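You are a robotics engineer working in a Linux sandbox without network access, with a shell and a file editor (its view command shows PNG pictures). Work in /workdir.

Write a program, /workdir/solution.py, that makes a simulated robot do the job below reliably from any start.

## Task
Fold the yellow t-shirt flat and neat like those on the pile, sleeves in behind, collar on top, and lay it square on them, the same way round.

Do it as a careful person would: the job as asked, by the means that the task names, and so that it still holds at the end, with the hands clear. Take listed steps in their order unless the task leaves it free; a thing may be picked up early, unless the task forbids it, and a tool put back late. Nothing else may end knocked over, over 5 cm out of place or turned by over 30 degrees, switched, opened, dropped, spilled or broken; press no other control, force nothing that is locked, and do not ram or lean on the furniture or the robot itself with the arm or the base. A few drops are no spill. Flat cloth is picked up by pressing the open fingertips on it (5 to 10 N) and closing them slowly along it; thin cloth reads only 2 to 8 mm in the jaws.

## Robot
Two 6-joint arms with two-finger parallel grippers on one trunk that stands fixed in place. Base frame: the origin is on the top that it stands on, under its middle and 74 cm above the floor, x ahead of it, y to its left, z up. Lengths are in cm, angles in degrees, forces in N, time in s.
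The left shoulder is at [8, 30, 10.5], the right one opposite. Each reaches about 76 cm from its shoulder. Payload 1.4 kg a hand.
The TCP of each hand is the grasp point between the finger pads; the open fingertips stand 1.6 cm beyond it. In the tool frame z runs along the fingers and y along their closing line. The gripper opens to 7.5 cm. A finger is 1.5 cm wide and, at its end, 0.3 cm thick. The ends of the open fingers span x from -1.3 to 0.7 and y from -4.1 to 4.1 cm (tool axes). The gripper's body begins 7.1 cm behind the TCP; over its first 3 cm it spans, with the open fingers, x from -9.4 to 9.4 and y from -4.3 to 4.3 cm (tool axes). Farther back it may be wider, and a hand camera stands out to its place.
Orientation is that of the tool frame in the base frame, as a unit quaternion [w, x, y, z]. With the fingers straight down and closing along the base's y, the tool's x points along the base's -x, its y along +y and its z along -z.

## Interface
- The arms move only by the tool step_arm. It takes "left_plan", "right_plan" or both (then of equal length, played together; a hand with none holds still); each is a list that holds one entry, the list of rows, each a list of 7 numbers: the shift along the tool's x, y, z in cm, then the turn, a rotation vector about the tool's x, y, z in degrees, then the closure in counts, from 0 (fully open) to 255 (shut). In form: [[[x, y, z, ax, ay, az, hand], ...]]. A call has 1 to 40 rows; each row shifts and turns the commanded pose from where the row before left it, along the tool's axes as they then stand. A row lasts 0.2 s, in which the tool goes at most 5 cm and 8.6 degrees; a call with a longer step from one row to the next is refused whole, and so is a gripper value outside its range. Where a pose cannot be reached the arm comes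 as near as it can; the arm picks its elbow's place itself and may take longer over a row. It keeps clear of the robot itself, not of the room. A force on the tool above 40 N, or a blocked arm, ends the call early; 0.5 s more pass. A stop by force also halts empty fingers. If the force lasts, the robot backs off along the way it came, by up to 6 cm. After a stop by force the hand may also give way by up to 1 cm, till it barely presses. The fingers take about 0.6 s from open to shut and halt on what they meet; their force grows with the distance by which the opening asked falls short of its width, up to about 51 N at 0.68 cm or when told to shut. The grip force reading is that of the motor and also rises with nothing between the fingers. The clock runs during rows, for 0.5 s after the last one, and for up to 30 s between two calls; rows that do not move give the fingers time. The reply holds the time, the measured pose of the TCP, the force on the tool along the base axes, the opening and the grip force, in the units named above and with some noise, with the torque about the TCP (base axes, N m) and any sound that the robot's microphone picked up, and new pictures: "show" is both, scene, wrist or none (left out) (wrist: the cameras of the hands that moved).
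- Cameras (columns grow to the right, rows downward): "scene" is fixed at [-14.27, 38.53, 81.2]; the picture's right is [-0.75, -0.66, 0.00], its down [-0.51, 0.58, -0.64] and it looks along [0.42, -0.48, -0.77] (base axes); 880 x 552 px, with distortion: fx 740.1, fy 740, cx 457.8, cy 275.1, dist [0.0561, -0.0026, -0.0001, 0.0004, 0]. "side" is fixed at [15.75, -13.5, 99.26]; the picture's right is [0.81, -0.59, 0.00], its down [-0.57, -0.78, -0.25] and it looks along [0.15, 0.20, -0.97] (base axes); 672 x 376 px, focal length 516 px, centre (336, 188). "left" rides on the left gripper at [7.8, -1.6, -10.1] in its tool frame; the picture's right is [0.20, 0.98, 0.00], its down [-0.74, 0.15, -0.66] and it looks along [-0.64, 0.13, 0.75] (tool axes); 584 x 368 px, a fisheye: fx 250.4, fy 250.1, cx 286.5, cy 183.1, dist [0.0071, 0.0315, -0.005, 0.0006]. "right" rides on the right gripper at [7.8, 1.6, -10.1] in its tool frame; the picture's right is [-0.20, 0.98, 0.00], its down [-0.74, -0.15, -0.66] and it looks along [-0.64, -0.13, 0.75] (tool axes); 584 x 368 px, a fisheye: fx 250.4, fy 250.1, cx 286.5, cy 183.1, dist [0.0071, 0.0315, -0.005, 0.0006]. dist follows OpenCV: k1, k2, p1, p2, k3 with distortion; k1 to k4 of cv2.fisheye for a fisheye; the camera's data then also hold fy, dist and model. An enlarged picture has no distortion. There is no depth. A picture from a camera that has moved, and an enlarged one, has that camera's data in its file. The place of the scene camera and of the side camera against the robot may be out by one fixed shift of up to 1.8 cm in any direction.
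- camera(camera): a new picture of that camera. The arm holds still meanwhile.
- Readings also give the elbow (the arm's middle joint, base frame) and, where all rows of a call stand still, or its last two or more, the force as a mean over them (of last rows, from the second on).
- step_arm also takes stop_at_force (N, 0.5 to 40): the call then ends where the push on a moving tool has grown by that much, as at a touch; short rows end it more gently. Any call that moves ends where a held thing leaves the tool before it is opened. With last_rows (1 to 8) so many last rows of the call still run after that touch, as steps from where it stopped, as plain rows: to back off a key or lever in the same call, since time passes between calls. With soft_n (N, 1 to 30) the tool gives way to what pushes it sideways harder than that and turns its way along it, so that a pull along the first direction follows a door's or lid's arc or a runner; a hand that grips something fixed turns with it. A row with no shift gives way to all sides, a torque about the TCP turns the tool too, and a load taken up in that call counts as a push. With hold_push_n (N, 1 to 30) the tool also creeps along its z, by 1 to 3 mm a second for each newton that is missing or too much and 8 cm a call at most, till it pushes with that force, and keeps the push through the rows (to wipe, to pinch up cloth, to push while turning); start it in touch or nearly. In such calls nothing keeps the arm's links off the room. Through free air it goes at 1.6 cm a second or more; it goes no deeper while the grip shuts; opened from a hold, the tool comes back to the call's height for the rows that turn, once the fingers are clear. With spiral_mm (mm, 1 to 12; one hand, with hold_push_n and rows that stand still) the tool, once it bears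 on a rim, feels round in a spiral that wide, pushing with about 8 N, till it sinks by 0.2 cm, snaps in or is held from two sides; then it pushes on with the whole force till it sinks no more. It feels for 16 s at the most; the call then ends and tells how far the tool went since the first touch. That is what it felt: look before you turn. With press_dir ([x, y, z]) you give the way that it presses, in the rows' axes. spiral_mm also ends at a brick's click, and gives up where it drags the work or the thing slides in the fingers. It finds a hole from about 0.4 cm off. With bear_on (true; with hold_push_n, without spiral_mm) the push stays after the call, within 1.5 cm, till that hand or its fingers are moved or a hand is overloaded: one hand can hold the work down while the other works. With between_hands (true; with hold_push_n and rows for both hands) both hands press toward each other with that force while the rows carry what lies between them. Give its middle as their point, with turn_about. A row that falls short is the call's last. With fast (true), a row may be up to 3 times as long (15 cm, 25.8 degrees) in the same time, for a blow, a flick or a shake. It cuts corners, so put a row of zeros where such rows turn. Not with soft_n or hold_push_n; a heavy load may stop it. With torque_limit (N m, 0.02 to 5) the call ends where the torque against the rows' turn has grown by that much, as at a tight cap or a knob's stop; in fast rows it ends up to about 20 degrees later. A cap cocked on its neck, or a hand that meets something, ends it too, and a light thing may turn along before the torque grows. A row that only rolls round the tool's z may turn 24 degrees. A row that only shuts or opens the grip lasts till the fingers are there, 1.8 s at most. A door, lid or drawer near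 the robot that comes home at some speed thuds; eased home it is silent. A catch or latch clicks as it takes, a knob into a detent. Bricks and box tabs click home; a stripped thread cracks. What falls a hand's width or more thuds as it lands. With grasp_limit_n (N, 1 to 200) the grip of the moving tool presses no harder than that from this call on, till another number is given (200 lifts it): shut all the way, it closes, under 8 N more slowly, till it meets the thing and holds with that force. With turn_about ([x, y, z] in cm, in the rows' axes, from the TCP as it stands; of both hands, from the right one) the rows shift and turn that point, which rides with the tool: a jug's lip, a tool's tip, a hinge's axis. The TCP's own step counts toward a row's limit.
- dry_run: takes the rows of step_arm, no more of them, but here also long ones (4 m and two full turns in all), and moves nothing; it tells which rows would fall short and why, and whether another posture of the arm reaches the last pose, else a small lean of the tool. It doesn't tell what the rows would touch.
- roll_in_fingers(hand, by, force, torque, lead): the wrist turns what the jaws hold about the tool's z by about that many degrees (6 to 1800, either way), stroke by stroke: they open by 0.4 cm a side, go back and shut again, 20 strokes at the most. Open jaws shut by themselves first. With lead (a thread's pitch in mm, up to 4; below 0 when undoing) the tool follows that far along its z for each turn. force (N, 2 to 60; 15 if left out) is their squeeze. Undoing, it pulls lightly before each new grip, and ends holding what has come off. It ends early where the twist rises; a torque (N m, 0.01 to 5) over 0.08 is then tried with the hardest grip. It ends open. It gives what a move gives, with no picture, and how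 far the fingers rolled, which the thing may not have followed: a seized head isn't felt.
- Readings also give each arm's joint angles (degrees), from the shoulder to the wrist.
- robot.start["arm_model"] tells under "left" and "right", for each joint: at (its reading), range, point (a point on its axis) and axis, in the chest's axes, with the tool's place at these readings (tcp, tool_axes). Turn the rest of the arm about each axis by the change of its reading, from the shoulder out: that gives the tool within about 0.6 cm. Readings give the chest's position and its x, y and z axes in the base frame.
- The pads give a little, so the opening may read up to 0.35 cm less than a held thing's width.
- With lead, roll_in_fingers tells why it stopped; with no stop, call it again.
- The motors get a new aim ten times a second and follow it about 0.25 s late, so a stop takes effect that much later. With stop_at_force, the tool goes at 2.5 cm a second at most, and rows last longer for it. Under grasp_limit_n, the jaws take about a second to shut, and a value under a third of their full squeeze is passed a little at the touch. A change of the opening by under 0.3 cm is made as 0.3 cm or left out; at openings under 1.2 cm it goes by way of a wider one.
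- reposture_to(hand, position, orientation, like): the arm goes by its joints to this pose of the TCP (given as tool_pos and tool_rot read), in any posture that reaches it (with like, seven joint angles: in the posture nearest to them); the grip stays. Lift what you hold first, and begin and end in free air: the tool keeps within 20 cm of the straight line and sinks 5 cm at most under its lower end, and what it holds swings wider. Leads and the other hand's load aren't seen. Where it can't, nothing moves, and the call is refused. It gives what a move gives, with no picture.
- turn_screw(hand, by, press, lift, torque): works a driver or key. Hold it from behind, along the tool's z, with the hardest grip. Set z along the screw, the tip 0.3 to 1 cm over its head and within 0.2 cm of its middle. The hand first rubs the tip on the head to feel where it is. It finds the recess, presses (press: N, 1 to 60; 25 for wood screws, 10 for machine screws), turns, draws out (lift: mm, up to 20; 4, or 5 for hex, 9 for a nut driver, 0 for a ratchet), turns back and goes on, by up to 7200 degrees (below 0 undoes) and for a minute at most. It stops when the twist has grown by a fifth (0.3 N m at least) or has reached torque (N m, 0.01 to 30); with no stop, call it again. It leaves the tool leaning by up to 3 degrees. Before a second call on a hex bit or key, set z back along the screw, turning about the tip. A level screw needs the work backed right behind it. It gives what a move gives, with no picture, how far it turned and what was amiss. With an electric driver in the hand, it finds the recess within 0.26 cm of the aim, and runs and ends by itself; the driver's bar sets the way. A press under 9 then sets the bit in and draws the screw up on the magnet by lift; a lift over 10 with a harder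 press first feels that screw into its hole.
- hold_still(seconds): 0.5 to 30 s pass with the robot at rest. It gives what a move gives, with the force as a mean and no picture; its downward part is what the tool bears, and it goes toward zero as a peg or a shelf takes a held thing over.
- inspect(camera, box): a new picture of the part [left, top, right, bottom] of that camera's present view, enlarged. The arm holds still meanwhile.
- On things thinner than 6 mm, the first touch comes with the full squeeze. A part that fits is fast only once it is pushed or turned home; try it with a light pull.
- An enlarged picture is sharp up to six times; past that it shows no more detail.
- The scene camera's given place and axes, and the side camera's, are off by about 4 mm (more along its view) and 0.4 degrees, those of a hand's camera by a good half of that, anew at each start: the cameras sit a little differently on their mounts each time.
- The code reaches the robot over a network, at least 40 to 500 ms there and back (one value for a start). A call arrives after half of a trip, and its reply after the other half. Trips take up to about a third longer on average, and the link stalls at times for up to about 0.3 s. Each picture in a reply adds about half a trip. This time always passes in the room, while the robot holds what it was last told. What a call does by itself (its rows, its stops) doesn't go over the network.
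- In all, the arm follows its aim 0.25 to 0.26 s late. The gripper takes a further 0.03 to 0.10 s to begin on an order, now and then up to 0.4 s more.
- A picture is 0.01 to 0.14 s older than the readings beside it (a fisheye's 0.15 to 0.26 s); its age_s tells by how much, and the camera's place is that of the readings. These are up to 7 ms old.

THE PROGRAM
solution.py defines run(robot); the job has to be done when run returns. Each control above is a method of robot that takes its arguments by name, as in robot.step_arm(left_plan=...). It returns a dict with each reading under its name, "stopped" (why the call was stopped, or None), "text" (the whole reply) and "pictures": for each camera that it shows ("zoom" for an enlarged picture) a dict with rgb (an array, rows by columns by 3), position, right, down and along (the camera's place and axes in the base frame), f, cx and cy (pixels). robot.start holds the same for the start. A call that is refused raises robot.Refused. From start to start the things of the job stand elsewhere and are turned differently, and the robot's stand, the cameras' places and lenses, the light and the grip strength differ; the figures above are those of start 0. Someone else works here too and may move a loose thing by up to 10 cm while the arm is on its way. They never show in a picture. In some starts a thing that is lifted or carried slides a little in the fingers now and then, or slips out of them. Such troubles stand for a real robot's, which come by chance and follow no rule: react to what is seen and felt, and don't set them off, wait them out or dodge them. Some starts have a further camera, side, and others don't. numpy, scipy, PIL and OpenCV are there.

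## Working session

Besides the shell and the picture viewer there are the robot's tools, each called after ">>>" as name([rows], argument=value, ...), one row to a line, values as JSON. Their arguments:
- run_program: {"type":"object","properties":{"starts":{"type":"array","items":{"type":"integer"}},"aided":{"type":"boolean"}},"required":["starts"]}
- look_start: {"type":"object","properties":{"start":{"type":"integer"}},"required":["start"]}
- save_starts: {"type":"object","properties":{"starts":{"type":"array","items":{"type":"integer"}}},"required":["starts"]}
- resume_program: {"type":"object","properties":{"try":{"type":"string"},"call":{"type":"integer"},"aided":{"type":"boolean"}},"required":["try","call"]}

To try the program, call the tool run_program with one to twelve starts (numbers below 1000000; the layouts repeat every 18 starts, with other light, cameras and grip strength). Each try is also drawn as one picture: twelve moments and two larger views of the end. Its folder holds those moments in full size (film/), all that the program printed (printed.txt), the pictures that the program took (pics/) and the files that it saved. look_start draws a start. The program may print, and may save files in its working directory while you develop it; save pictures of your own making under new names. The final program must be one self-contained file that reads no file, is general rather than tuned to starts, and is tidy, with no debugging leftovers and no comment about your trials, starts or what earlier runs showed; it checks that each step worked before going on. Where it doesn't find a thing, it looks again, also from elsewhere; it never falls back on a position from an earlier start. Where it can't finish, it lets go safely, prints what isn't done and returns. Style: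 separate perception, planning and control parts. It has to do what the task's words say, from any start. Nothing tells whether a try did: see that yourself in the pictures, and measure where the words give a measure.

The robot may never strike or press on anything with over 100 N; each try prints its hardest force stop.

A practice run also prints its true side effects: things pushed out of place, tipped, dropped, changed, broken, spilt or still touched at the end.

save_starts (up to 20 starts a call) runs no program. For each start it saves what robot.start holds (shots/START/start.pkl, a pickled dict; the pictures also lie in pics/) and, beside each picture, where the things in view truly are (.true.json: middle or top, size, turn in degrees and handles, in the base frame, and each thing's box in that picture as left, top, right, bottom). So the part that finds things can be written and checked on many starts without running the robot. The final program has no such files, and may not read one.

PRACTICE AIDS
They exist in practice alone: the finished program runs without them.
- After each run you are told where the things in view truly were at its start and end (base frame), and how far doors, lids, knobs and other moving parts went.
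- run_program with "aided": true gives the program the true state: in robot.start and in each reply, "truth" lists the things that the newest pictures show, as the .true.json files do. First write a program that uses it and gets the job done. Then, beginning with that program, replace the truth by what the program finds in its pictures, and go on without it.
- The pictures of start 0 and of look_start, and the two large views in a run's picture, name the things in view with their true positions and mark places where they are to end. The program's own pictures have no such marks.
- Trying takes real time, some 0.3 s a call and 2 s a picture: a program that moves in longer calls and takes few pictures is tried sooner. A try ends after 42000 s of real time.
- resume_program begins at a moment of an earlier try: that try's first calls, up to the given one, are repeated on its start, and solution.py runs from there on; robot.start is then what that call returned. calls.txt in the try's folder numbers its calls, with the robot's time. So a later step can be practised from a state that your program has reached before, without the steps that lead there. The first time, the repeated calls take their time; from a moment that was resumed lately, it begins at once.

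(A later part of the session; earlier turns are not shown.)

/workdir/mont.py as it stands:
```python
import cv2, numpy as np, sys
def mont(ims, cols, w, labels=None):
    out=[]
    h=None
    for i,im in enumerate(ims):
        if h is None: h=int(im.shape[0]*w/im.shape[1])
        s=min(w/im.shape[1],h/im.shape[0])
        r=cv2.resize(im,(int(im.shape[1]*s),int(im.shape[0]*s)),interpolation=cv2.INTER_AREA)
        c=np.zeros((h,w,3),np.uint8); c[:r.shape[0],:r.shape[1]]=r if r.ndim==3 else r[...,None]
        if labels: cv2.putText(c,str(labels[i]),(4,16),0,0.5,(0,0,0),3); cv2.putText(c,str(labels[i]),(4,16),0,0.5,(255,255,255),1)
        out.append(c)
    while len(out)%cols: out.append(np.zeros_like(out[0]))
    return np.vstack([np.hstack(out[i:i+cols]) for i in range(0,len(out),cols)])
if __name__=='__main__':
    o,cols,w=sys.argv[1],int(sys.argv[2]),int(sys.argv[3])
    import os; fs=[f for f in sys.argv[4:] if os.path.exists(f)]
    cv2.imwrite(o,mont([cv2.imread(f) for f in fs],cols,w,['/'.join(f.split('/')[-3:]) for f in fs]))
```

```bash
cd /workdir && cat exp/lib.py exp/base.py exp/a.py src/dev.py build.py fake.py devlib.py
```

```text
def observer(job, target, frm=(30.0, -22.0), z=17.0):
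    d = angle_of(np.array(target) - frm)
    a = job.postures.near({"right": Aim(at_height(frm, z), d, tuple(55 * heading(d)), 7.5)})
    job.travel(a)
def hang_test(job, packet, at, inward, deep, slant, hang, gap=7.5, hand="left", q=None, end_slant=20, pull=1.0):
    """at: rim point; inward: direction into the packet"""
    ch = job.arms.chains[hand]; b = ch.bearing(at); d = heading(inward)
    yaw = b + wrapped(inward + 90 - b, 180)
    A = lambda x, z, s=0, g=0.0: {hand: Aim(at_height(at + x * d, z), yaw, tuple(s * d), g)}
    c, s = np.cos(np.radians(slant)), np.sin(np.radians(slant))
    x0 = min(deep - gap / 2 * c, gap / 2 * c - 0.6)
    job.approach(A(x0, 2.5 + gap / 2 * s, slant, gap), 7)
    job.arms.move(Leg(job.pressed(A(x0, 0.6 + gap / 2 * s, slant, gap)), seconds=0.6), Leg(job.pressed(A(x0, 0.6 + gap / 2 * s, slant, gap))),
                  Leg(job.pressed(A(deep, 0.7, slant)), seconds=0.8), Leg(job.pressed(A(deep, 0.7, slant))), Leg(A(deep, 3, slant), seconds=0.4))
    job.eyes.view(hand)
    job.arms.move(Leg(A(deep + 3, 9, slant / 2), 14), Leg(A(deep + 8, hang - 1), 14), Leg(A(deep + hang - 3, hang + 5), 14), Leg(A(deep + hang - 3, hang + 5), seconds=0.6))
    job.eyes.view("right")
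    job.arms.move(*(Leg(A(deep + hang - 2 - (hang - 2 + pull) * np.sin(np.radians(t)), 1.2 + (hang - 2) * np.cos(np.radians(t)), end_slant * t / 90), 12) for t in (0, 25, 50, 70, 90)))
    job.eyes.view("right")
    job.rest([hand], [Leg(A(deep - pull - 3, 2.6, end_slant, 6), seconds=0.6), Leg(A(-pull - 3, 3.5, end_slant, 6), 10), Leg(A(-pull - 3, 9, 0, 6), 20)])
    job.rest()
    return look(job, packet.angle, "after", 1.6)
def ridge_test(job, strip, crease, times, hand="left", end_slant=20, pull=1.0, each=3.2):
    ch = job.arms.chains[hand]; at = strip.place([crease, 0]); b = ch.bearing(at); d = heading(strip.angle)
    yaw = b + wrapped(strip.angle + 90 - b, 180)
    A = lambda x, z, s=0, g=0.0: {hand: Aim(at_height(at + x * d, z), yaw, tuple(-s * d), g)}
    P = job.pressed
    job.approach(A(0, 1, 0, 7.5), 7)
    for i in range(times):
        job.arms.move(*([Leg(A(0, 1.6), seconds=0.4), Leg(A(0, 1.6, 0, 7.5))] if i else []), Leg(P(A(0, 0.2, 0, 7.5)), seconds=0.4), Leg(P(A(0, 0.2, 0, 7.5))), Leg(P(A(0, 0.2)), seconds=0.8), Leg(P(A(0, 0.2))))
        job.eyes.view(hand)
    hang = crease - each * times
    job.arms.move(Leg(A(0, hang + 5), 14), Leg(A(0, hang + 5), seconds=0.6))
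    job.eyes.view("right")
    x0 = -6
    job.arms.move(Leg(A(x0 - 2, hang + 3), 14), *(Leg(A(x0 + (hang - 2 + pull) * np.sin(np.radians(t)), 1.2 + (hang - 2) * np.cos(np.radians(t)), end_slant * t / 90), 12) for t in (0, 25, 50, 70, 90)))
    x = x0 + hang - 2 + pull
    job.eyes.view(hand)
    job.rest([hand], [Leg(A(x + 3, 2.6, end_slant, 6), seconds=0.6), Leg(A(x + 10, 3.5, end_slant, 6), 10), Leg(A(x + 10, 9, 0, 6), 20)])
    job.rest()
    return look(job, strip.angle, "after", 1.6)
def pinch_pile(job):
    pile = job.pile; ch = job.arms.chains["left"]
    A = lambda z, g: {"left": across_collar(ch, pile, 90, 14, z, 0, g)}
    job.approach(A(5, 7.5), 7)
    job.arms.move(Leg(job.pressed(A(3.8, 7.5)), seconds=0.6), Leg(job.pressed(A(3.8, 7.5))))
    job.eyes.view("left")
    job.arms.move(Leg(job.pressed(A(3.8, 0)), seconds=0.8), Leg(job.pressed(A(3.8, 0))))
    job.eyes.view("left")
def see_open(job, text):
    plan = job.eyes.plan(0.4); outline = find_shirt(plan, job.site.table); match = match_pattern(OPEN, outline)[0]
    keep(plan, outline, match, text=text, box=(2, 54, -30, 30)); return outline, match
def lay_first(job, outline, match, x=17.5):
    aims = job.postures.share(line_grasps(open_fold_line(outline, match, job.site)))
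    job.stretch(aims, 33.0, 41.0, True); at = job.abreast
    shake = [Leg(at(33, 33)), Leg(at(33, 42))]
    job.arms.move(*shake, *shake, Leg(at(x + 30, 40), 35), Leg(at(x + 20, 20), 30), Leg(at(x + 5, 5), 25), Leg(at(x, 1.5), 15))
    job.let_go(HANDS, (-0.8, 0))
def flip_side(job, outline, match, out=17.5, fold=9.3, loop=2.0):
    side = np.sign(match.local(np.array([60.0, 0]))[1])
    top = np.array([4.4 + (out - 13.5) * 0.57 + 2.0, side * out]); bottom = np.array([SHIRT_LENGTH - 1.6, side * 15.0])
    pts = [p + local_shift(outline, match, length(OPEN.points - p) < 8, 1.6) for p in (top, bottom)]
    aims = job.postures.share([Grasp(match.place(p), match.angle + 90, 4.2) for p in pts])
    d = -side * heading(match.angle + 90)
    run = {h: 2 * (abs(match.local(a.pos)[1]) - fold) - loop for h, a in aims.items()}
    log("NOTE", [a.vector() for a in aims.values()], run)
    job.pinch(aims)
    P = lambda s, z: job.postures.near({h: a.to(at_height(a.pos[:2] + s * run[h] * d, z), gap=0.0) for h, a in aims.items()})
    job.arms.move(Leg(P(0.25, 5), 14), Leg(P(0.6, 6), 14), Leg(P(1, 1.8), 12))
    job.let_go(HANDS, 1.0 * d)
    return look(job, match.angle, "strip", 1.0)
def shove(job, packet, place, angle, hand="left", z=0.9):
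    turn = wrapped(angle - packet.angle); ch = job.arms.chains[hand]
    yaw = ch.bearing(packet.middle()) - turn / 2
    a = {hand: Aim(at_height(packet.middle(), z), yaw, gap=7.5)}
    b = {hand: Aim(at_height(place, z), yaw + turn, gap=7.5)}
    job.approach({hand: a[hand].raised(2.5)}, 7)
    job.arms.move(Leg(job.pressed(a), seconds=0.6), Leg(job.pressed(b), 12, seconds=abs(turn) / 50), Leg(job.pressed(b), seconds=0.2))
    job.rest([hand], [Leg({hand: b[hand].raised(6)}, 20)])
    return look(job, angle, "shoved", 1.6)
def scoop_test(job, packet, slant=55, deep=6.0, hold=False, hand="left", wiggle=False, end_slant=20):
    at, inward = packet.place([packet.length, 0]), packet.angle + 180
    ch = job.arms.chains[hand]; b = ch.bearing(at); d = heading(inward)
    yaw = b + wrapped(packet.angle + 90 - b)
    def A(x, z, s=slant, g=0.0):
        c, n = np.cos(np.radians(s)), np.sin(np.radians(s))
        a = Aim(at_height(at + (x + g / 2 * c) * d, z + g / 2 * n), yaw, tuple(s * d), g)
        log("   strain", x, z, s, job.postures.strain(hand, [a], exact=True))
        return {hand: a}
    P = job.pressed
    if not hold: observer(job, at, (17.0, -13.0), 9.0)
    if hold:
        p = packet.place([6, 0]); h = {"right": Aim(at_height(p, 0.6), wrapped(packet.angle, 180) % 180, gap=7.5)}
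        job.approach({"right": h["right"].raised(2)}, 7); job.arms.move(Leg(P(h), seconds=0.6))
    job.travel(A(-3, 9, g=7.5), after=[Leg(A(-3, 9, g=7.5)), Leg(A(-3, 4, g=7.5), 10)])
    for z in (2.5, 1.5, 0.5, -0.5):
        job.arms.move(Leg(A(-3, z, g=7.5), 2.5))
        if job.arms.tip(hand)[2] - job.arms.aim[hand].pos[2] > 1.2: break
    job.eyes.view("right")
    z0 = job.arms.tip(hand)[2] - A(-3, 0, g=7.5)[hand].pos[2]; log("NOTE z0", z0)
    job.arms.move(Leg(A(-3, z0 + 0.2, g=7.5)), Leg(A(2, z0 + 0.2, g=7.5), 6))
    job.eyes.view(hand)
    job.arms.move(Leg(A(deep, z0 + 0.2, g=7.5), 6))
    job.eyes.view(hand)
    job.arms.move(Leg(A(deep, 1.5), seconds=0.8), Leg(A(deep, 1.5)))
    job.eyes.view(hand)
    if hold: job.rest(["right"], [Leg({"right": h["right"].raised(7)}, 20)])
    else: job.eyes.view("right"); job.rest(["right"])
    job.check_grip([hand])
    deep = deep - 1.5; hang = packet.length - deep; pull = 0.5
    job.arms.move(Leg(A(deep + 4, 9, slant / 2), 14), Leg(A(deep + 9, hang - 1, 0), 14), Leg(A(deep + hang - 3, hang + 4, 0), 14), Leg(A(deep + hang - 3, hang + 4, 0), seconds=0.4))
    job.eyes.view(hand)
    job.arms.move(*(Leg(A(deep + hang - 2 - (hang - 2 + pull) * np.sin(np.radians(t)), 1.2 + (hang - 2) * np.cos(np.radians(t)), end_slant * t / 90), 12) for t in (0, 25, 50, 70, 90)))
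    job.eyes.view(hand)
    job.rest([hand], [Leg(A(deep - pull - 5, 1.5, end_slant, 6), seconds=0.6), Leg(A(-pull - 6, 2.5, end_slant, 6), 10), Leg(A(-pull - 6, 9, 0, 6), 20)])
    return look(job, packet.angle, "after", 1.6)
def lay_first(job, outline, match, x=15.5):
    aims = job.postures.share(line_grasps(open_fold_line(outline, match, job.site)))
    job.stretch(aims, 33.0, 41.0, True); at = job.abreast
    shake = [Leg(at(33, 33)), Leg(at(33, 42))]
    job.arms.move(*shake, *shake, Leg(at(50, 38), 35), Leg(at(50, 33), 25), Leg(at(x + 14, 16), 30), Leg(at(x + 3, 4), 25), Leg(at(x, 1.5), 15))
    job.let_go(HANDS, (-0.8, 0))
def flip_side(job, outline, match, out=22.5, fold=9.3, loop=1.5):
    side = np.sign(match.local(np.array([60.0, 0]))[1])
    points, inward, _ = usable_corners(outline, job.site)
    i = np.argmin(length(points - match.place([SHIRT_LENGTH, side * HEM[1]])))
    d = -side * heading(match.angle + 90)
    top = match.place([13.0, side * out]); j = np.argmin(length(outline.rim - top))
    grasps = [edge_grasp(outline.rim[j], d, 3.5), edge_grasp(points[i] - 2.0 * heading(match.angle), d, 3.0)]
    keep(job.eyes.plan(0.4), outline, match, grasps, "grasps", box=(2, 54, -30, 30))
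    aims = job.postures.share(grasps)
    run = {h: 2 * (abs(match.local(a.pos)[1]) - fold) - loop - 2.5 for h, a in aims.items()}
    log("NOTE", [a.vector() for a in aims.values()], run)
    job.pinch(aims)
    P = lambda s, z, l=0: job.postures.near({h: a.to(at_height(a.pos[:2] + s * run[h] * d, 1.8 + z * run[h]), gap=0.0, lean=tuple(-l * d)) for h, a in aims.items()})
    job.arms.move(Leg(P(0.25, 0.3), 14), Leg(P(0.6, 0.35, 5), 14), Leg(P(1, 0, 20), 12))
    job.let_go(HANDS, 1.5 * d)
    return look(job, match.angle, "strip", 1.0)
def flip_hem(job, strip, hand="left", depth=4.0, high=7.0, short=3.0):
    d = -heading(strip.angle)
    cost, aims = job.postures.for_pinch({hand: edge_grasp(strip.place([strip.length, 0]), d, depth)}, twist_cost=3.0)
    job.pinch(aims); a = aims[hand]
    P = lambda x, z, l=0: {hand: a.to(at_height(strip.place([x, 0]), z), gap=0.0, lean=tuple(-l * d))}
    job.arms.move(Leg(P(strip.length - 9, high), 14), Leg(P(22, high + 2), 14))
    job.eyes.view(hand)
    job.arms.move(Leg(P(short + depth + 6, high), 14), Leg(P(short + depth, 2.5, 10), 12))
    job.eyes.view(hand)
    job.let_go([hand], 2.0 * d)
    return look(job, strip.angle, "packet", 1.6)
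def shove(job, slab, goal, x, z=0.6, text="shoved"):
    at, to = slab.place([x, 0]), goal.place([x, 0]); hand = "left" if at[1] > 0 else "right"
    turn = wrapped(goal.angle - slab.angle); ch = job.arms.chains[hand]; b = ch.bearing(at)
    yaw = b + wrapped(slab.angle + turn / 2 - b, 180) - turn / 2
    a = {hand: Aim(at_height(at, z), yaw, gap=7.5)}
    b = {hand: Aim(at_height(to + unit(to - at), z), yaw + turn * 1.1, gap=7.5)}
    job.approach({hand: a[hand].raised(2.5)}, 7)
    job.arms.move(Leg(job.pressed(a), seconds=0.6), Leg(job.pressed(b), 12, seconds=abs(turn) / 50), Leg(job.pressed(b), seconds=0.2))
    job.rest([hand], [Leg({hand: b[hand].raised(6)}, 20)])
    return look(job, goal.angle, text, 1.0)
def flip_hem(job, strip, depth=3.2, inset=2.5, high=8.0, short=4.5):
    d = -heading(strip.angle)
    grasps = [edge_grasp(strip.place([strip.length, s * (strip.width / 2 - inset)]), d, depth) for s in (1, -1)]
    cost, aims = job.postures.splayed({h: Aim(at_height(g.point, 0), strip.angle - 90, gap=g.gap) for h, g in zip(HANDS[::-1], grasps)})
    piv = strip.place([strip.length - 0.6, 0])
    path = [job.postures.splayed({h: a.carried(piv, at_height(strip.place([x, 0]), z), 0) for h, a in aims.items()}) for x, z in ((strip.length - 9, high), (22, high + 2), (short + depth + 6, high), (short + depth, 2.5))]
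    log("NOTE", cost, [a.vector() for a in aims.values()], [c for c, _ in path])
    job.pinch(aims)
    job.arms.move(*(Leg(p, 14) for _, p in path[:2]))
    job.eyes.view("right")
    job.arms.move(*(Leg(p, 14) for _, p in path[2:]))
    job.eyes.view("right")
    job.let_go(HANDS, 2.0 * d)
    return look(job, strip.angle, "packet", 1.6)
def carry(job, packet, slant=45, deep=6.5, end_slant=15, tip=None):
    pile = job.pile; hand = "left" if pile.origin[1] > 0 else "right"; ch = job.arms.chains[hand]
    def aim(slab, q, x, z, s, g=0.0):
        b = ch.bearing(slab.middle())
        return Aim(at_height(slab.place([x, 0]), z), b + wrapped(slab.angle + q * SIDE[hand] - b), tuple(-s * heading(slab.angle)), g)
    def A(x, z, s=slant, g=0.0):
        return {hand: aim(packet, -90, packet.length - x - g / 2 * np.cos(np.radians(s)), z + g / 2 * np.sin(np.radians(s)), s, g)}
    def B(x, z, s, g=0.0):
        o = [aim(pile, 90, x, PILE_HEIGHT + z, s + c, g) for c in range(-40, 41, 5)]
        k = [job.postures.strain(hand, [a], exact=z < 3) + 0.4 * abs(c) for a, c in zip(o, range(-40, 41, 5))]
        log("   B", x, z, min(k), s - 40 + 5 * np.argmin(k)); return {hand: o[np.argmin(k)]}
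    job.travel(A(-3, 9, g=7.5), after=[Leg(A(-3, 3.5, g=7.5), 12)])
    if tip is None:
        job.arms.move(Leg(A(-3, -0.8, g=7.5), 2.5))
        z0 = job.arms.tip(hand)[2] - A(-3, 0, g=7.5)[hand].pos[2] + 0.2; log("NOTE z0", z0)
    else: z0 = tip
    job.arms.move(Leg(A(-3, z0, g=7.5), 4), Leg(A(deep, z0, g=7.5), 6))
    job.eyes.view(hand)
    job.arms.move(Leg(A(deep, 2.0), seconds=0.8), Leg(A(deep, 2.0)))
    job.eyes.view(hand)
    job.check_grip([hand])
    hold = 3.0; hang = packet.length - hold; x0 = (pile.length - packet.length) / 2
    lifting = [A(deep + 3, 9, slant / 2), A(deep + 8, hang - 1, 0), A(packet.length - 3, hang + 8, 0)]
    laying = [B(x0 + 1.5 + (hang - 1) * np.sin(np.radians(t)), 1.5 + (hang - 2) * np.cos(np.radians(t)), end_slant * t / 90) for t in (0, 25, 50, 70, 90)]
    route = job.postures.route({**job.arms.aim, **lifting[-1]}, B(x0, hang + 4, 0))
    job.arms.move(*(Leg(a, 14) for a in lifting), *(replace(leg, speed=20, seconds=1.6) for leg in route))
    job.eyes.view(hand)
    job.arms.move(*(Leg(a, 12) for a in laying))
    job.eyes.view(hand)
    x1 = x0 + hang + 0.5
    job.arms.move(Leg(B(x1 + 4, 2.2, end_slant, 5), seconds=0.6), Leg(B(x1 + 9, 3, end_slant, 5), 10), Leg(B(x1 + 9, 9, 0, 5), 20))
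    keep_plan(job, job.look_down(pile.middle(), PILE_HEIGHT + 1.6, pile.angle + 90 * SIDE[hand], 12), pile, "laid"); local_truth()
    job.rest()
    v = job.eyes.view("scene"); p = v.project(at_height(pile.middle(), 5)).round()
    job.arms.robot.inspect(camera="scene", box=[int(max(p[0] - 190, 0)), int(max(p[1] - 130, 0)), int(p[0] + 190), int(p[1] + 130)])

def resumed_job(robot):
    import pickle
    cv2.setNumThreads(1)
    log("start keys", list(robot.start), list(robot.start.get("pictures", {})))
    if "arm_model" not in robot.start: robot.start["arm_model"] = pickle.load(open("/workdir/shots/0/start.pkl", "rb"))["arm_model"]
    pics = {}
    for c in ("side", "scene", "left"):
        r = robot.camera(camera=c); log_truth(r); pics[c] = r["pictures"][c]
    robot.start["pictures"] = pics
    job = Job(robot)
    job.pile = true_pile()
    for h in HANDS:
        a = Aim(np.array([31.0, SIDE[h] * 42.0, 14.0]), SIDE[h] * -10.0, gap=4.5); R = orient(job.arms.chains[h], a.vector()[None])[0][0]
        if length(job.arms.tip(h) - a.pos) < 2: job.arms.aim[h], job.arms.sent[h] = a, (a.pos - R @ TIP_IN_TOOL, R)
    job.site = Site(find_table(job.eyes.first), job.pile)
    job.postures = Postures(job.arms.chains, job.site)
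    return job
def look(job, direction, text, z=1.0):
    plan = job.eyes.plan(z); outline = find_shirt(plan, job.site.table); slab = fit_slab(outline, direction)
    keep(plan, outline, slab=slab, text=text, box=(2, 54, round(slab.middle()[1]) - 30, round(slab.middle()[1]) + 30))
    return slab
def try_number():
    n = os.path.basename(os.getcwd()).split("_")[0]
    return int(n) if n.isdigit() else int(os.environ.get("TRY", 0))
def run(robot):
    job = resumed_job(robot)
    strip = look(job, 90.0, "strip")
    strip = shove(job, strip, Slab(np.array([30.0, -4.0]) - 21.5 * heading(110), 110.0), 9.0)
    packet = flip_hem(job, strip, short=7.0)
    carry(job, packet)

import time, os
_log = None
def log(*a):
    global _log
    _log = _log or open("log.txt", "w")
    np.set_printoptions(precision=1, suppress=True, linewidth=200)
    print(*a, file=_log, flush=True)
TRUTH = {}
PILE = {}
CAP = 230
class Enough(Exception): pass
_p = [0]
def log_picture(camera, reply):
    _p[0] += 1
    log(f"      picture {_p[0]} {camera} t={reply.get('time')}")
def true_pile():
    a = PILE["yaw"] - 90
    return Slab(np.array(PILE["centre"][:2]) - FOLDED_LENGTH / 2 * heading(a), a)
def around(p, r=18):
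    c = np.rint(p); return (c[0] - r, c[0] + r, c[1] - r, c[1] + r)
def keep_pile(plan, m):
    text = f"pile {m.score:.0f} {m.fit.mean():.2f}"
    if PILE: t = true_pile(); text += f" {t.local(m.place(FOLDED.middle)) - FOLDED.middle} {wrapped(m.angle - t.angle):.1f}"
    keep(plan, None, m, text=text, box=around(np.clip(m.place(FOLDED.middle), (-1, -66), (46, 66))))
def keep_plan(job, plan, ref, text):
    try:
        outline = find_shirt(plan, ref.outside(GRID) < 8); slab = fit_slab(outline, ref.angle)
        keep(plan, outline, slab=slab, text=f"{text} {ref.local(slab.middle()) - [ref.length / 2, 0]} {wrapped(slab.angle - ref.angle):.0f}", box=around(ref.middle()), k=3, also=ref)
    except Exception as e: log("keep_plan", repr(e))
def keep_hand(job, hand, ref, z, text):
    keep_plan(job, PlanView([job.eyes.view(hand)], [], z), ref, text)
def local_truth():
    if PILE:
        t = true_pile(); log("   ON PILE", t.local(np.array(TRUTH["own_corners"] + [TRUTH["neck"]])).round(1).tolist(), {k: v for k, v in TRUTH.items() if k not in ("name", "own_corners", "neck", "box")})
def after_laying(job, plan, packet):
    hand, pile = plan.hand, job.pile; ch = job.arms.chains[hand]
    def see(text):
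        keep_plan(job, job.look_down(pile.middle(), PILE_HEIGHT + 1.3, pile.angle + plan.quarter, 13), pile, text); local_truth()
    try:
        see("laid")
        A = lambda x, z, gap=6.0, q=0: job.postures.near({hand: across_collar(ch, pile, q, x, PILE_HEIGHT + z, 0, gap)})
        v = start_number() % 2; q = 0 if v else plan.quarter; gap = 7.5 if v else 0.0
        job.travel(A(11, 8, gap, q), after=[Leg(A(11, 0.8, gap, q), 12), Leg(A(1.5, 0.3, gap, q), 8), Leg(A(1.5, 7, gap, q), 15)])
        see("stroked")
        job.eyes.view("side")
    except Interrupted as e: log("TROUBLE after", e)
def log_truth(r):
    for t in r.get("truth", []):
        if "teal" in t["name"] and (t["centre"], t["yaw"]) != (PILE.get("centre"), PILE.get("yaw")):
            PILE.update(t); log("      truth pile", t["centre"], t["yaw"])
    t = [t for t in r.get("truth", []) if t["name"].startswith("yellow")]
    if t and t[0].get("own_corners") != TRUTH.get("own_corners"):
        TRUTH.update(t[0])
        log("      truth", t[0].get("own_corners"), "neck", t[0].get("neck"), "open", t[0].get("lies_open"), "top", t[0].get("top_z"))
def sketch(plan, outline=None, match=None, grasps=(), text="", box=(2, 54, -36, 36), k=2, truth=None, slab=None, also=None):
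    i0, i1 = [int((v - GRID_ORIGIN[0]) / CELL) for v in box[:2]]; j0, j1 = [int((v - GRID_ORIGIN[1]) / CELL) for v in box[2:]]
    im = cv2.resize(plan.rgb[i0:i1 + 1, j0:j1 + 1][::-1, ::-1, ::-1].copy(), None, fx=k, fy=k, interpolation=cv2.INTER_CUBIC)
    px = lambda p: (int(round((box[3] - p[1]) / CELL * k + k / 2)), int(round((box[1] - p[0]) / CELL * k + k / 2)))
    if outline is not None:
        for p, s in zip(outline.rim[::2], outline.sure[::2]): cv2.circle(im, px(p), 0, (255, 255, 255) if s else (0, 0, 255), -1)
    if match is not None:
        for p, f in zip(match.place(OPEN.points), match.fit): cv2.circle(im, px(p), 2 if f > .5 else 1, (0, 255, 0) if f > .5 else (255, 0, 255), -1)
    if slab is not None:
        cv2.polylines(im, [np.array([px(p) for p in slab.place(np.array([[0, -.5], [1, -.5], [1, .5], [0, .5]]) * [slab.length, slab.width])])], True, (255, 0, 255), 1)
        text += f" {slab.length:.1f}x{slab.width:.1f} tp{slab.taper:.1f} sk{slab.skew:.1f} ov{slab.overhang:.1f} f{slab.fill:.2f} c{slab.collar:.1f}"
        log("   slab", slab.origin, round(float(slab.angle), 1), text)
    if also is not None:
        cv2.polylines(im, [np.array([px(p) for p in also.place(np.array([[0, -.5], [1, -.5], [1, .5], [0, .5]]) * [also.length, also.width])])], True, (0, 255, 0), 1)
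    for g in grasps:
        d = heading(g.closing) * g.gap / 2
        cv2.line(im, px(g.point - d), px(g.point + d), (0, 0, 255), 2)
    truth = truth or TRUTH
    if truth.get("own_corners"):
        for n, p in zip("hhssn", truth["own_corners"] + [truth["neck"]]): cv2.putText(im, n, (px(p)[0] - 4, px(p)[1] + 4), 0, .5, (0, 0, 0), 1)
    cv2.putText(im, text, (4, im.shape[0] - 8), 0, .55, (0, 0, 0), 3); cv2.putText(im, text, (4, im.shape[0] - 8), 0, .55, (255, 255, 255), 1)
    return im
_n = [0]
def keep(plan, outline=None, match=None, grasps=(), text="", **k):
    _n[0] += 1
    cv2.imwrite(f"s{_n[0]:02d}.jpg", sketch(plan, outline, match, grasps, text, **k))
    np.savez_compressed(f"s{_n[0]:02d}.npz", rgb=plan.rgb, seen=plan.seen, truth=np.array(TRUTH["own_corners"] + [TRUTH["neck"]] if TRUTH.get("own_corners") else []))
    log(f"== s{_n[0]:02d}", text, [(g.point, round(float(g.closing)), g.gap) for g in grasps])
def start_number():
    try: return int(os.getcwd().split("start")[-1].split("_")[0])
    except ValueError: return 0
import glob,sys
src=''.join(open(f).read()+'\n' for f in sorted(glob.glob('/workdir/src/[a-d]_*.py')))
if 'final' in sys.argv:
    src=''.join(l for l in src.splitlines(True) if not l.rstrip().endswith('# dev')).rstrip()+'\n'
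else:
    src+=open('/workdir/src/dev.py').read()
    for a in sys.argv[1:]: src+=open(a).read()
open('/workdir/solution.py','w').write(src)
"""Kinematic stand-in: fake.py START scenario,scenario,...  (one scenario per release)"""
import pickle,sys,os,numpy as np, importlib.util, cv2
from scipy.spatial.transform import Rotation as Rot
import glob,json
def truth(i):
    T=[json.load(open(f)) for f in glob.glob(f'/workdir/shots/{i}/pics/*.true.json')]
    return [t for j in T for t in (j if isinstance(j,list) else j.get('things',j))]
class Done(BaseException): pass
class Fake:
    class Refused(Exception): pass
    def __init__(s,i,m,scen):
        s.start=pickle.load(open(f'/workdir/shots/{i}/start.pkl','rb')); s.s=dict(s.start); s.start['truth']=truth(i); s.m=m; s.scen=scen; s.k=0; s.shut=False; s.i=i
        s.ch={h:m.Chain(h,s.start['arm_model'][h],np.array(s.start['chest position'])) for h in m.HANDS}
    def step_arm(s,**k):
        m=s.m; B={}
        n=max(len(k[h+'_plan'][0]) for h in m.HANDS if h+'_plan' in k)
        for h in m.HANDS:
            rows=k[h+'_plan'][0] if h+'_plan' in k else [[0]*7]*n; assert len(rows)==n<=40
            q=s.s[h+'_tool_rot'];R=Rot.from_quat(list(q[1:])+[q[0]]);p=np.array(s.s[h+'_tool_pos']); P=[];Rs=[]
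            f=3 if k.get('fast') else 1
            for r in rows:
                assert np.linalg.norm(r[:3])<=5*f and np.linalg.norm(r[3:6])<=8.6*f,r
                p=p+R.apply(r[:3]);R=R*Rot.from_rotvec(r[3:6],degrees=True); P.append(p+R.apply(m.TIP_IN_TOOL)); Rs.append(R.as_matrix())
            P,Rs=np.array(P),np.array(Rs); c=s.ch[h]; B[h]=c.balls(P,Rs); sl=c.slack(P,Rs); cl=c.clearance(B[h])
            if sl.min()<0: print('t',s.s['time'],h,'REACH',P[sl.argmin()].round(),sl.min().round())
            if np.nanmin(cl)<1: print('t',s.s['time'],h,'STAND',P[np.nanargmin(cl)].round(),np.nanmin(cl).round(1))
            if np.nanmax(B[h][...,0]+c.radii)>56: print('t',s.s['time'],h,'WALL',np.nanmax(B[h][...,0]+c.radii).round(1))
            if h+'_plan' in k:
                q=R.as_quat(); s.s[h+'_tool_rot']=[q[3],*q[:3]]; s.s[h+'_tool_pos']=list(p); s.s[h+'_width']=max(.4,7.5*(1-r[6]/255))
        d=(np.linalg.norm(B['left'][:,:,None]-B['right'][:,None],axis=-1)-c.radii-c.radii[:,None]).min((1,2))
        if np.nanmin(d)<1: print('t',s.s['time'],'ARMS row',np.nanargmin(d),np.nanmin(d).round(1))
        shut=min(s.s['left_width'],s.s['right_width'])<1
        if shut: s.last=(getattr(s,'last',[0,0])[1],(np.array(s.s['left_tool_pos'])+s.s['right_tool_pos'])[:2]/2)
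        if s.shut and not shut: s.k+=1
        s.shut=shut
        s.s['time']=round(s.s['time']+.2*n+.6,1)
        return dict(s.s)
    def hold_still(s,seconds): return dict(s.s)
    def camera(s,camera):
        m=s.m
        if s.k>=len(s.scen): raise Done
        sc=s.scen[s.k]; pic=dict(s.s['pictures'][camera])
        if camera in m.HANDS:
            g=m.SIDE[camera]; R=m.matrix_of(s.s[camera+'_tool_rot']); A=np.array([[.2*g,.98,0],[-.74,.15*g,-.66],[-.64,.13*g,.75]])@R.T
            pic.update(position=s.s[camera+'_tool_pos']+R@[7.8,-1.6*g,-10.1],right=A[0],down=A[1],along=A[2]); v=m.View(pic)
            px=np.moveaxis(np.indices(pic['rgb'].shape[:2])[::-1],0,-1).astype(float)
            side=s.camera('side')['pictures']['side']; im=m.sampled(side['rgb'],m.View(side).project(m.at_height(v.on_plane(px,0),0))); im[im.max(-1)==0]=(80,120,170)
            t=[t for t in s.start['truth'] if 'teal' in t['name']][0]; a=t['yaw']-90; pile=m.Slab(np.array(t['centre'][:2])-11.45*m.heading(a),a)
            P=pile.local(v.on_plane(px,2.5)); o=m.FOLDED.outside(P); im[o<6]=(80,120,170); im[o<0]=(40,130,125); im[m.length(P-m.PRINT)<3.5]=(220,220,220)
            if sc=='piled': P=pile.local(v.on_plane(px,5.5)); im[m.FOLDED.outside(P)<0]=(210,170,40); im[m.length(P-m.PRINT)<3.5]=(220,220,220)
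            pic['rgb']=im
        elif sc!='heap':
            im=pic['rgb'].copy(); v=m.View(pic); rng=np.random.default_rng(s.i*100+s.k)
            poly=lambda P,c: cv2.fillPoly(im,[np.rint(v.project(m.at_height(P,0))*16).astype(np.int32)],c,shift=4)
            poly([[10,-33],[44,-33],[44,30],[10,30],[10,19],[6.5,19],[6.5,-19],[10,-19]],(80,120,170))
            if sc.endswith('.npz'):
                z=np.load(sc); H,W=im.shape[:2]; P=v.on_plane(np.moveaxis(np.indices((H,W))[::-1],0,-1).astype(float),0.4); im=m.on_grid(z['rgb'],P)
            else:
                a=(90 if s.i%2 else -90)+rng.uniform(-1,1)*(25 if sc in('up','down') else 4); c=np.array([31 if sc=='strip' else 28,-3])+rng.uniform(-2,2,2)
                if sc=='pack': a=m.angle_of(s.last[1]-s.last[0]); c=s.last[1]
                T=lambda P: c+m.turned(np.array(P)-m.OPEN.middle,a); P=m.OPEN.points.copy()
                if sc in('strip','pack'): P[:,1]=np.clip(P[:,1],-9.5,9.5)
                if sc=='pack': P[:,0]=np.minimum(P[:,0],23)
                poly(T(P),(210,170,40))
                if sc!='down': poly(T([[12,0],[20,4],[20,-4]]),(220,220,220))
            pic['rgb']=im
        return dict(pictures={camera:pic},text='',stopped=None,truth=s.start['truth'])
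    def inspect(s,camera,box): return dict(s.s,pictures={'zoom':s.camera(camera)['pictures'][camera]})
if __name__=='__main__':
    sp=importlib.util.spec_from_file_location('solution','/workdir/solution.py'); m=importlib.util.module_from_spec(sp); sys.modules['solution']=m; sp.loader.exec_module(m)
    d=f'/workdir/tmp/fake_start{sys.argv[1]}'; os.makedirs(d,exist_ok=True); os.chdir(d)
    try: m.run(Fake(int(sys.argv[1]),m,sys.argv[2].split(',')))
    except Done: print('scenarios used up')
import json,cv2,pickle,glob,sys,os,time,numpy as np
for _f in sorted(glob.glob('/workdir/src/[a-d]_*.py')): exec(compile(open(_f).read(),_f,'exec'))
if os.path.exists('/workdir/src/dev.py'): exec(open('/workdir/src/dev.py').read())
from mont import mont
np.set_printoptions(precision=1,suppress=True,linewidth=200)
def load(f):
    j=json.load(open(f[:-4]+'.json')); j['rgb']=cv2.imread(f)[...,::-1].copy(); return j
def shot(s): return pickle.load(open(f'/workdir/shots/{s}/start.pkl','rb'))
def truth(i):
    T=[json.load(open(f)) for f in glob.glob(f'/workdir/shots/{i}/pics/*.true.json')]
    return [t for j in T for t in (j if isinstance(j,list) else j.get('things',j))]
def layout(i):
    st=shot(i); t=[t for t in truth(i) if 'teal' in t['name']][0]
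    a=t['yaw']-90; pile=Slab(np.array(t['centre'][:2])-FOLDED_LENGTH/2*heading(a),a)
    ch={h:Chain(h,st['arm_model'][h],np.array(st['chest position'])) for h in HANDS}
    f=f'/workdir/tmp/edges{i}.json'
    if not os.path.exists(f):
        class R: start=st
        arms=Arms(R); json.dump([float(v) for v in find_table(Eyes(R,arms).first)],open(f,'w'))
    site=Site(json.load(open(f)),pile)
    return pile,site,Postures(ch,site)
```

```bash
cd /workdir && cut -c1-220 runs/029_start26/log.txt | tail -90; cat ed.py rows.py stages.py sh2.sh
```

```text
      truth pile [29.6, 50.5, 3.1] 111.0
      truth [[23.5, 19.9, 0.9], [28.3, 20.3, 1.9], [22.8, -12.7, 3.3], [31.2, -13.3, 0.5]] neck [26.7, -21.8, 0.2] open 0.5 top 3.3
      picture 1 side t=None
      picture 2 scene t=None
   slab [ 25.7 -22.4] 90.4 strip 42.7x17.2 tp0.6 sk0.0 ov0.8 f0.98 c-1.2
== s01 strip []
t=134.7 rows 7 sim 3.3 real 2 
    right aim [ 25.6 -13.4   5.6  90.4   0.    0.    7.5] err [-0.4 -0.4  0.5] w 7.5 F [0.5, 1.2, 0.2]
t=137.1 rows 9 sim 2.4 real 20 
    right aim [ 35.2 -16.   -0.6 112.    0.    0.    7.5] err [-0.3  0.1  1.1] w 7.48 F [-5.1, -0.6, 5.6]
      truth [[21.6, 15.6, 0.9], [25.7, 17.4, 1.8], [31.6, -16.0, 3.0], [40.0, -13.4, 0.5]] neck [38.5, -22.9, 0.2] open 0.51 top 3.0
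t=139.5 rows 8 sim 2.4 real 13 
    right aim [ 31.  -42.   14.   10.    0.    0.    4.5] err [ 0.  -0.4 -0.7] w 4.49 F [1.0, -0.7, -1.0]
      truth [[21.6, 15.6, 0.9], [25.7, 17.3, 1.8], [31.6, -15.7, 3.2], [40.0, -13.4, 0.5]] neck [38.5, -22.9, 0.2] open 0.51 top 3.2
      picture 3 side t=None
      picture 4 scene t=None
   slab [ 37.9 -23.8] 110.2 shoved 43.0x17.2 tp-0.2 sk0.3 ov0.5 f0.98 c-0.8
== s02 shoved []
NOTE 7.2 [array([ 29. ,  18.1,   0. ,  20.2, -22.5,  -8.3,   5.2]), array([17.6, 13.9,  0. , 20.2, 11.3,  4.1,  5.2])] [np.float64(3.548081596137168), np.float64(6.9), np.float64(9.9), np.float64(11.7)]
t=142.1 rows 7 sim 2.6 real 2 
    left aim [ 29.   18.1   2.5  20.2 -22.5  -8.3   5.2] err [-0.3  0.2  0.4] w 5.06 F [-0.7, 0.1, -0.2]
    right aim [17.6 13.9  2.5 20.2 11.3  4.1  5.2] err [ 0.6 -0.1 -0.3] w 5.08 F [-0.3, -5.1, -2.5]
t=145.0 rows 7 sim 2.9 real 24 
    left aim [ 29.   18.1   3.   20.2 -22.5  -8.3   0. ] err [-0.3 -0.2 -0.8] w 0.2 F [0.3, -1.1, -1.3]
    right aim [17.6 13.9  3.  20.2 11.3  4.1  0. ] err [0.7 0.3 0.4] w 0.42 F [-0.4, -4.7, -1.2]
      truth [[20.4, 14.8, 4.3], [24.8, 18.5, 3.2], [30.4, -13.8, 3.2], [39.1, -12.0, 0.5]] neck [37.1, -21.5, 0.2] open 0.48 top 5.5
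t=147.4 rows 9 sim 2.4 real 22 
    left aim [ 36.   -1.1  10.   20.2 -22.5  -8.3   0. ] err [ 0.5 -0.3  0.5] w 0.2 F [-6.2, 2.5, -2.1]
    right aim [24.6 -5.3 10.  20.2 22.5  8.3  0. ] err [0.2 0.4 0.1] w 0.42 F [1.1, 2.7, 1.1]
      truth [[26.6, -3.9, 11.7], [32.5, -0.1, 10.3], [30.5, -13.8, 3.2], [39.1, -12.0, 0.5]] neck [37.1, -21.5, 0.2] open 0.33 top 12.6
      truth [[26.6, -3.9, 11.6], [32.5, -0.1, 10.2], [30.5, -13.8, 3.2], [39.1, -12.0, 0.5]] neck [37.1, -21.5, 0.2] open 0.33 top 12.5
      picture 5 right t=None
t=149.4 rows 6 sim 2.0 real 18 
    left aim [ 40.1 -12.2   2.5  20.2 -22.5  -8.3   0. ] err [-0.7  0.6  1.2] w 0.2 F [-2.9, 2.1, 0.6]
    right aim [ 28.7 -16.4   2.5  20.2  28.2  10.4   0. ] err [0.1 0.2 0.3] w 0.42 F [2.3, 3.3, 1.5]
      truth [[30.2, -15.0, 4.5], [35.4, -10.5, 4.0], [30.9, -15.6, 1.6], [39.3, -12.7, 0.5]] neck [38.0, -22.2, 0.2] open 0.28 top 5.4
      truth [[30.2, -14.9, 4.6], [35.6, -10.6, 4.0], [31.0, -15.6, 1.6], [39.3, -12.7, 0.5]] neck [38.0, -22.2, 0.2] open 0.28 top 5.4
      picture 6 right t=None
t=153.2 rows 12 sim 3.8 real 21 
    left aim [ 31.   42.   14.  -10.    0.    0.    4.5] err [0.  0.1 0.1] w 4.6 F [1.0, 1.2, 0.9]
    right aim [ 31.  -42.   14.   10.    0.    0.    4.5] err [-0.2  0.4 -0.2] w 4.51 F [-3.3, 1.4, -0.8]
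      truth [[32.9, -18.5, 3.6], [38.0, -15.5, 1.3], [30.9, -15.2, 2.1], [39.4, -12.7, 0.5]] neck [38.0, -22.2, 0.2] open 0.29 top 4.1
      picture 7 side t=None
      picture 8 scene t=None
   slab [ 37.9 -22.9] 114.3 packet 23.6x17.4 tp-0.9 sk-0.7 ov0.3 f0.96 c-0.2
== s03 packet []
t=156.1 rows 8 sim 2.9 real 2 
    left aim [ 28.1  -1.    6.2  24.3  18.5 -41.    7.5] err [-0.5  0.1  0.3] w 7.5 F [0.5, 0.4, 2.0]
t=158.5 rows 9 sim 2.4 real 2 
    left aim [ 28.1  -1.    1.9  24.3  18.5 -41.    7.5] err [-0.2 -0.1  2.6] w 7.48 F [-4.2, 13.2, 22.0]
NOTE z0 1.993828550633156
t=161.5 rows 12 sim 3.0 real 11 
    left aim [ 32.   -9.7   4.6  24.3  18.5 -41.    7.5] err [-0.1  0.3  0.3] w 7.5 F [-2.5, 2.9, -0.2]
      truth [[32.7, -20.0, 3.5], [38.2, -17.4, 1.4], [31.0, -16.4, 2.1], [39.8, -14.7, 0.5]] neck [37.6, -24.0, 0.2] open 0.27 top 4.8
      picture 9 left t=None
t=163.8 rows 5 sim 2.3 real 22 
    left aim [ 30.9  -7.3   2.   24.3  18.5 -41.    0. ] err [ 0.5 -1.2  1.4] w 0.88 F [0.4, -1.0, 2.4]
      truth [[32.8, -20.0, 3.4], [37.8, -17.6, 1.4], [31.0, -16.5, 2.1], [39.9, -15.2, 0.5]] neck [37.4, -24.6, 0.2] open 0.26 top 4.5
      picture 10 left t=None
   B 1.1398118945438576 20.120376210912283 8.1 0.0
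   B 9.431741183498177 18.375791957501793 7.199999999999999 4.166666666666664
   B 16.169892062817002 13.468947116076407 5.3999999999999995 8.333333333333336
   B 19.57693463698151 7.868543740434093 4.5 11.666666666666664
   B 20.76018810545614 1.500000000000001 4.0 5.0
   B -0.36018810545614244 24.620376210912283 11.7 0
t=171.5 rows 34 sim 7.7 real 84 
    left aim [ 18.6  46.3  28.8 111.    0.    0.    0. ] err [-0.2 -0.1  0.3] w 0.79 F [1.1, -1.1, 1.0]
      truth [[21.5, 45.3, 13.4], [18.8, 49.1, 16.6], [20.3, 42.5, 15.6], [14.2, 49.9, 17.0]] neck [15.5, 49.3, 8.0] open 0.1 top 32.2
      truth [[21.9, 45.3, 13.4], [19.5, 49.2, 16.6], [20.3, 42.4, 15.6], [14.6, 49.5, 16.2]] neck [15.3, 48.4, 7.9] open 0.1 top 32.2
      picture 11 left t=None
t=175.5 rows 16 sim 4.0 real 50 
    left aim [ 38.3  53.8   5.7 111.   -4.7  -1.8   0. ] err [-0.1  0.4  1. ] w 0.77 F [0.1, 0.0, 1.2]
      truth [[33.3, 48.4, 4.3], [32.2, 52.3, 4.3], [34.4, 45.3, 4.5], [26.7, 51.7, 5.0]] neck [20.4, 49.2, 4.3] open 0.24 top 10.5
      picture 12 left t=None
   B 24.76018810545614 2.2 6.0 0
   B 29.76018810545614 3 6.3 15
   B 29.76018810545614 9 4.5 0
t=177.9 rows 8 sim 2.4 real 25 
    left aim [ 46.7  57.1  13.2 111.    0.    0.    5. ] err [-0.3  0.2 -0.7] w 4.99 F [3.0, 1.6, 3.4]
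      truth [[33.3, 48.3, 4.3], [32.2, 52.3, 4.3], [34.5, 45.3, 4.5], [26.7, 51.8, 5.0]] neck [20.6, 49.3, 4.3] open 0.29 top 8.3
t=179.7 rows 5 sim 1.8 real 2 
    left aim [ 30.7  47.7  17.8 111.    5.4 -14.    7.5] err [-0.1  0.1  0.1] w 7.46 F [2.2, 0.8, 1.0]
      picture 13 left t=None
   slab [21.1 49. ] 17.1 laid [4.1 0.8] -4 25.3x16.9 tp3.4 sk0.5 ov1.2 f0.85 c1.0
== s04 laid [4.1 0.8] -4 []
   ON PILE [[14.1, -3.4], [14.5, 0.7], [14.2, -6.6], [9.2, 2.3], [2.6, 2.1]] {'centre': [35.2, 51.2, 5.7], 'corners': [[17.9, 54.2, 4.6], [23.8, 40.2, 4.3], [46.3, 45.9, 4.8], [42.8, 61.3, 4.3]], 'top_z': 8.3, 'lies_open
t=182.2 rows 8 sim 2.5 real 2 
    left aim [ 31.   42.   14.  -10.    0.    0.    4.5] err [ 0.3 -0.2  0.5] w 4.47 F [0.6, 1.8, 1.4]
    right aim [ 31.  -42.   14.   10.    0.    0.    4.5] err [-0.2  0.4 -0.2] w 4.51 F [-3.6, 0.9, -2.0]
      picture 14 scene t=None
def ed(f,*pairs):
    f='/workdir/src/'+{'a':'a_model.py','b':'b_percept.py','c':'c_plan.py','d':'d_control.py'}.get(f,f); s=open(f).read()
    for a,b in zip(pairs[::2],pairs[1::2]):
        assert s.count(a)==1,(s.count(a),a); s=s.replace(a,b)
    open(f,'w').write(s)
"""rows.py RUN tag,tag,... w [starts]: one row per start with the last sketch of each tag"""
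import sys,glob,re,cv2,numpy as np
from mont import mont
tags=sys.argv[2].split(','); ims=[];L=[]
for d in sorted(glob.glob(f'runs/{sys.argv[1]}_*start*'),key=lambda d:int(d.split('start')[1].split('_')[0])):
    s=d.split('start')[1]
    if len(sys.argv)>4 and s not in sys.argv[4].split(','): continue
    ls=[l for l in open(d+'/log.txt') if l.startswith('==')]
    row=[([l[3:6] for l in ls if l[7:].startswith(t)] or [None])[-1] for t in tags]
    if not any(row[1:]): continue
    for r in row:
        im=cv2.imread(f'{d}/{r}.jpg') if r else np.zeros((400,400,3),np.uint8)
        if im.shape[1]>1.2*im.shape[0]: k=(im.shape[1]-im.shape[0])//2; im=im[:,k:-k]
        ims.append(im); L.append(f'{s} {r}')
cv2.imwrite('tmp/a.jpg',mont(ims,len(tags)*(2 if len(tags)<5 else 1),int(sys.argv[3]),L),[1,90])
"""stages.py RUN regex cols w [starts]: montage of sketches whose note matches (first 3 each)"""
import sys,glob,re,cv2
from mont import mont
ims=[];L=[]
for d in sorted(glob.glob(f'runs/{sys.argv[1]}_*start*'),key=lambda d:int(d.split('start')[1].split('_')[0])):
    s=d.split('start')[1]
    if len(sys.argv)>5 and s not in sys.argv[5].split(','): continue
    k=0
    for l in open(d+'/log.txt'):
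        if l.startswith('==') and re.search(sys.argv[2],l) and k<2:
            ims.append(cv2.imread(f'{d}/{l[3:6]}.jpg')); L.append(s+' '+l[3:6]); k+=1
cv2.imwrite('tmp/a.jpg',mont(ims,int(sys.argv[3]),int(sys.argv[4]),L),[1,90])
# sh2.sh cols w RUN... : slab lines and one montage of several resumed tries
c=$1; w=$2; shift 2; f=""
for r in "$@"; do d=$(ls -d runs/${r}_*); echo "-- $r"; grep -E "slab|TROUBLE|stopped|reach|NOTE" $d/log.txt | tail -n +2 | sed -E 's/ +/ /g' | cut -c1-170; grep "truth \[" $d/log.txt | tail -1; f="$f $(ls $d/pics/*.png | tail -n +6 | grep -E "${CAM:-left|right}") $(ls $d/s??.jpg | tail -n +2)"; done
python mont.py tmp/a.jpg $c $w $f
```

View /workdir/runs/029_start26/pics/128_left.png

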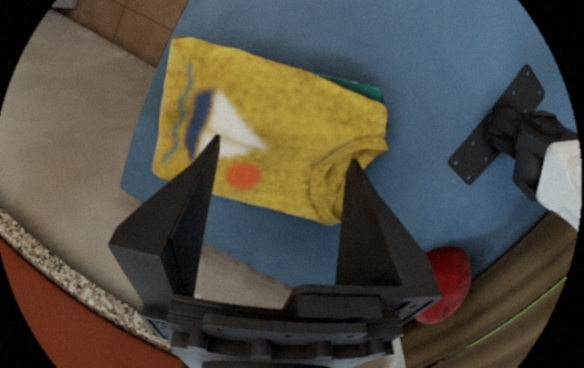

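```bash
cd /workdir && for f in runs/*/log.txt; do n=$(grep -c "truth pile" $f); if [ $n -gt 1 ]; then echo $f; grep "truth pile" $f | head -4; fi; done | head -40; cat troubles.py; grep -h TROUBLE runs/*/log.txt | cut -c1-110 | sed -E 's/[0-9.]+/N/g' | sort | uniq -c | sort -rn | head -20
```

```text
runs/012_start26/log.txt
      truth pile [29.6, 50.5, 3.1] 111.0
      truth pile [29.2, 51.8, 3.1] 108.0
runs/016_start26/log.txt
      truth pile [29.6, 50.5, 3.1] 111.0
      truth pile [29.7, 50.5, 3.1] 111.0
runs/017_start30/log.txt
      truth pile [17.7, 57.3, 3.1] 99.0
      truth pile [17.6, 57.3, 3.1] 99.0
runs/017_start31/log.txt
      truth pile [30.0, 35.5, 3.1] 110.0
      truth pile [29.9, 35.8, 3.1] 114.0
runs/020_start26/log.txt
      truth pile [29.6, 50.5, 3.1] 111.0
      truth pile [29.7, 50.5, 2.8] 111.0
      truth pile [27.8, 50.2, 2.9] 110.0
"""troubles.py RUN [pattern]: list troubles, montage of the sketches before"""
import sys,glob,re,cv2
from mont import mont
ims=[];L=[]
for d in sorted(glob.glob(f'runs/{sys.argv[1]}_start*')):
    ls=[l.rstrip() for l in open(d+'/log.txt') if 'truth' not in l]
    for i,l in enumerate(ls):
        if l.startswith('TROUBLE') and (len(sys.argv)<3 or re.search(sys.argv[2],l)):
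            s=max(j for j in range(i) if ls[j].startswith('==')); t=max(j for j in range(i) if ls[j].startswith('t='))
            n=sum(x.startswith('t=') for x in ls[s:i])
            print(d.split('start')[1],ls[s][3:13],'call',n,l[8:75]); 
            for x in ls[t+1:i]: print('    ',re.sub(r'\s+',' ',x)[:120])
            ims.append(cv2.imread(f'{d}/{ls[s][3:6]}.jpg')); L.append(d.split('start')[1]+' '+ls[s][3:6]+' '+l[8:50])
if ims: cv2.imwrite('tmp/a.jpg',mont(ims,5 if len(ims)>12 else 4,380 if len(ims)>12 else 440,L),[1,88])
     17 TROUBLE a hand holds no cloth
     14 TROUBLE stopped in row N (left hand): the force on the tool passed its limit at N N (the readings are from af
     11 TROUBLE stopped in row N (left hand): the arm was blocked (arm near the other arm); the commanded pose is now 
      6 TROUBLE a pose was out of reach
      3 TROUBLE stopped in row N (right hand): the held thing left the tool; the commanded pose is now the measured o
      3 TROUBLE stopped in row N (left hand): the force on the tool passed its limit at N N (the readings are from a
      1 TROUBLE stopped in row N (right hand): the arm was blocked (forearm on the other arm); the commanded pose is n
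      1 TROUBLE stopped in row N (left hand): the held thing left the tool; the commanded pose is now the measured one
      1 TROUBLE stopped in row N (left hand): the held thing left the tool; the commanded pose is now the measured on
      1 TROUBLE a hand does not get where it should
```

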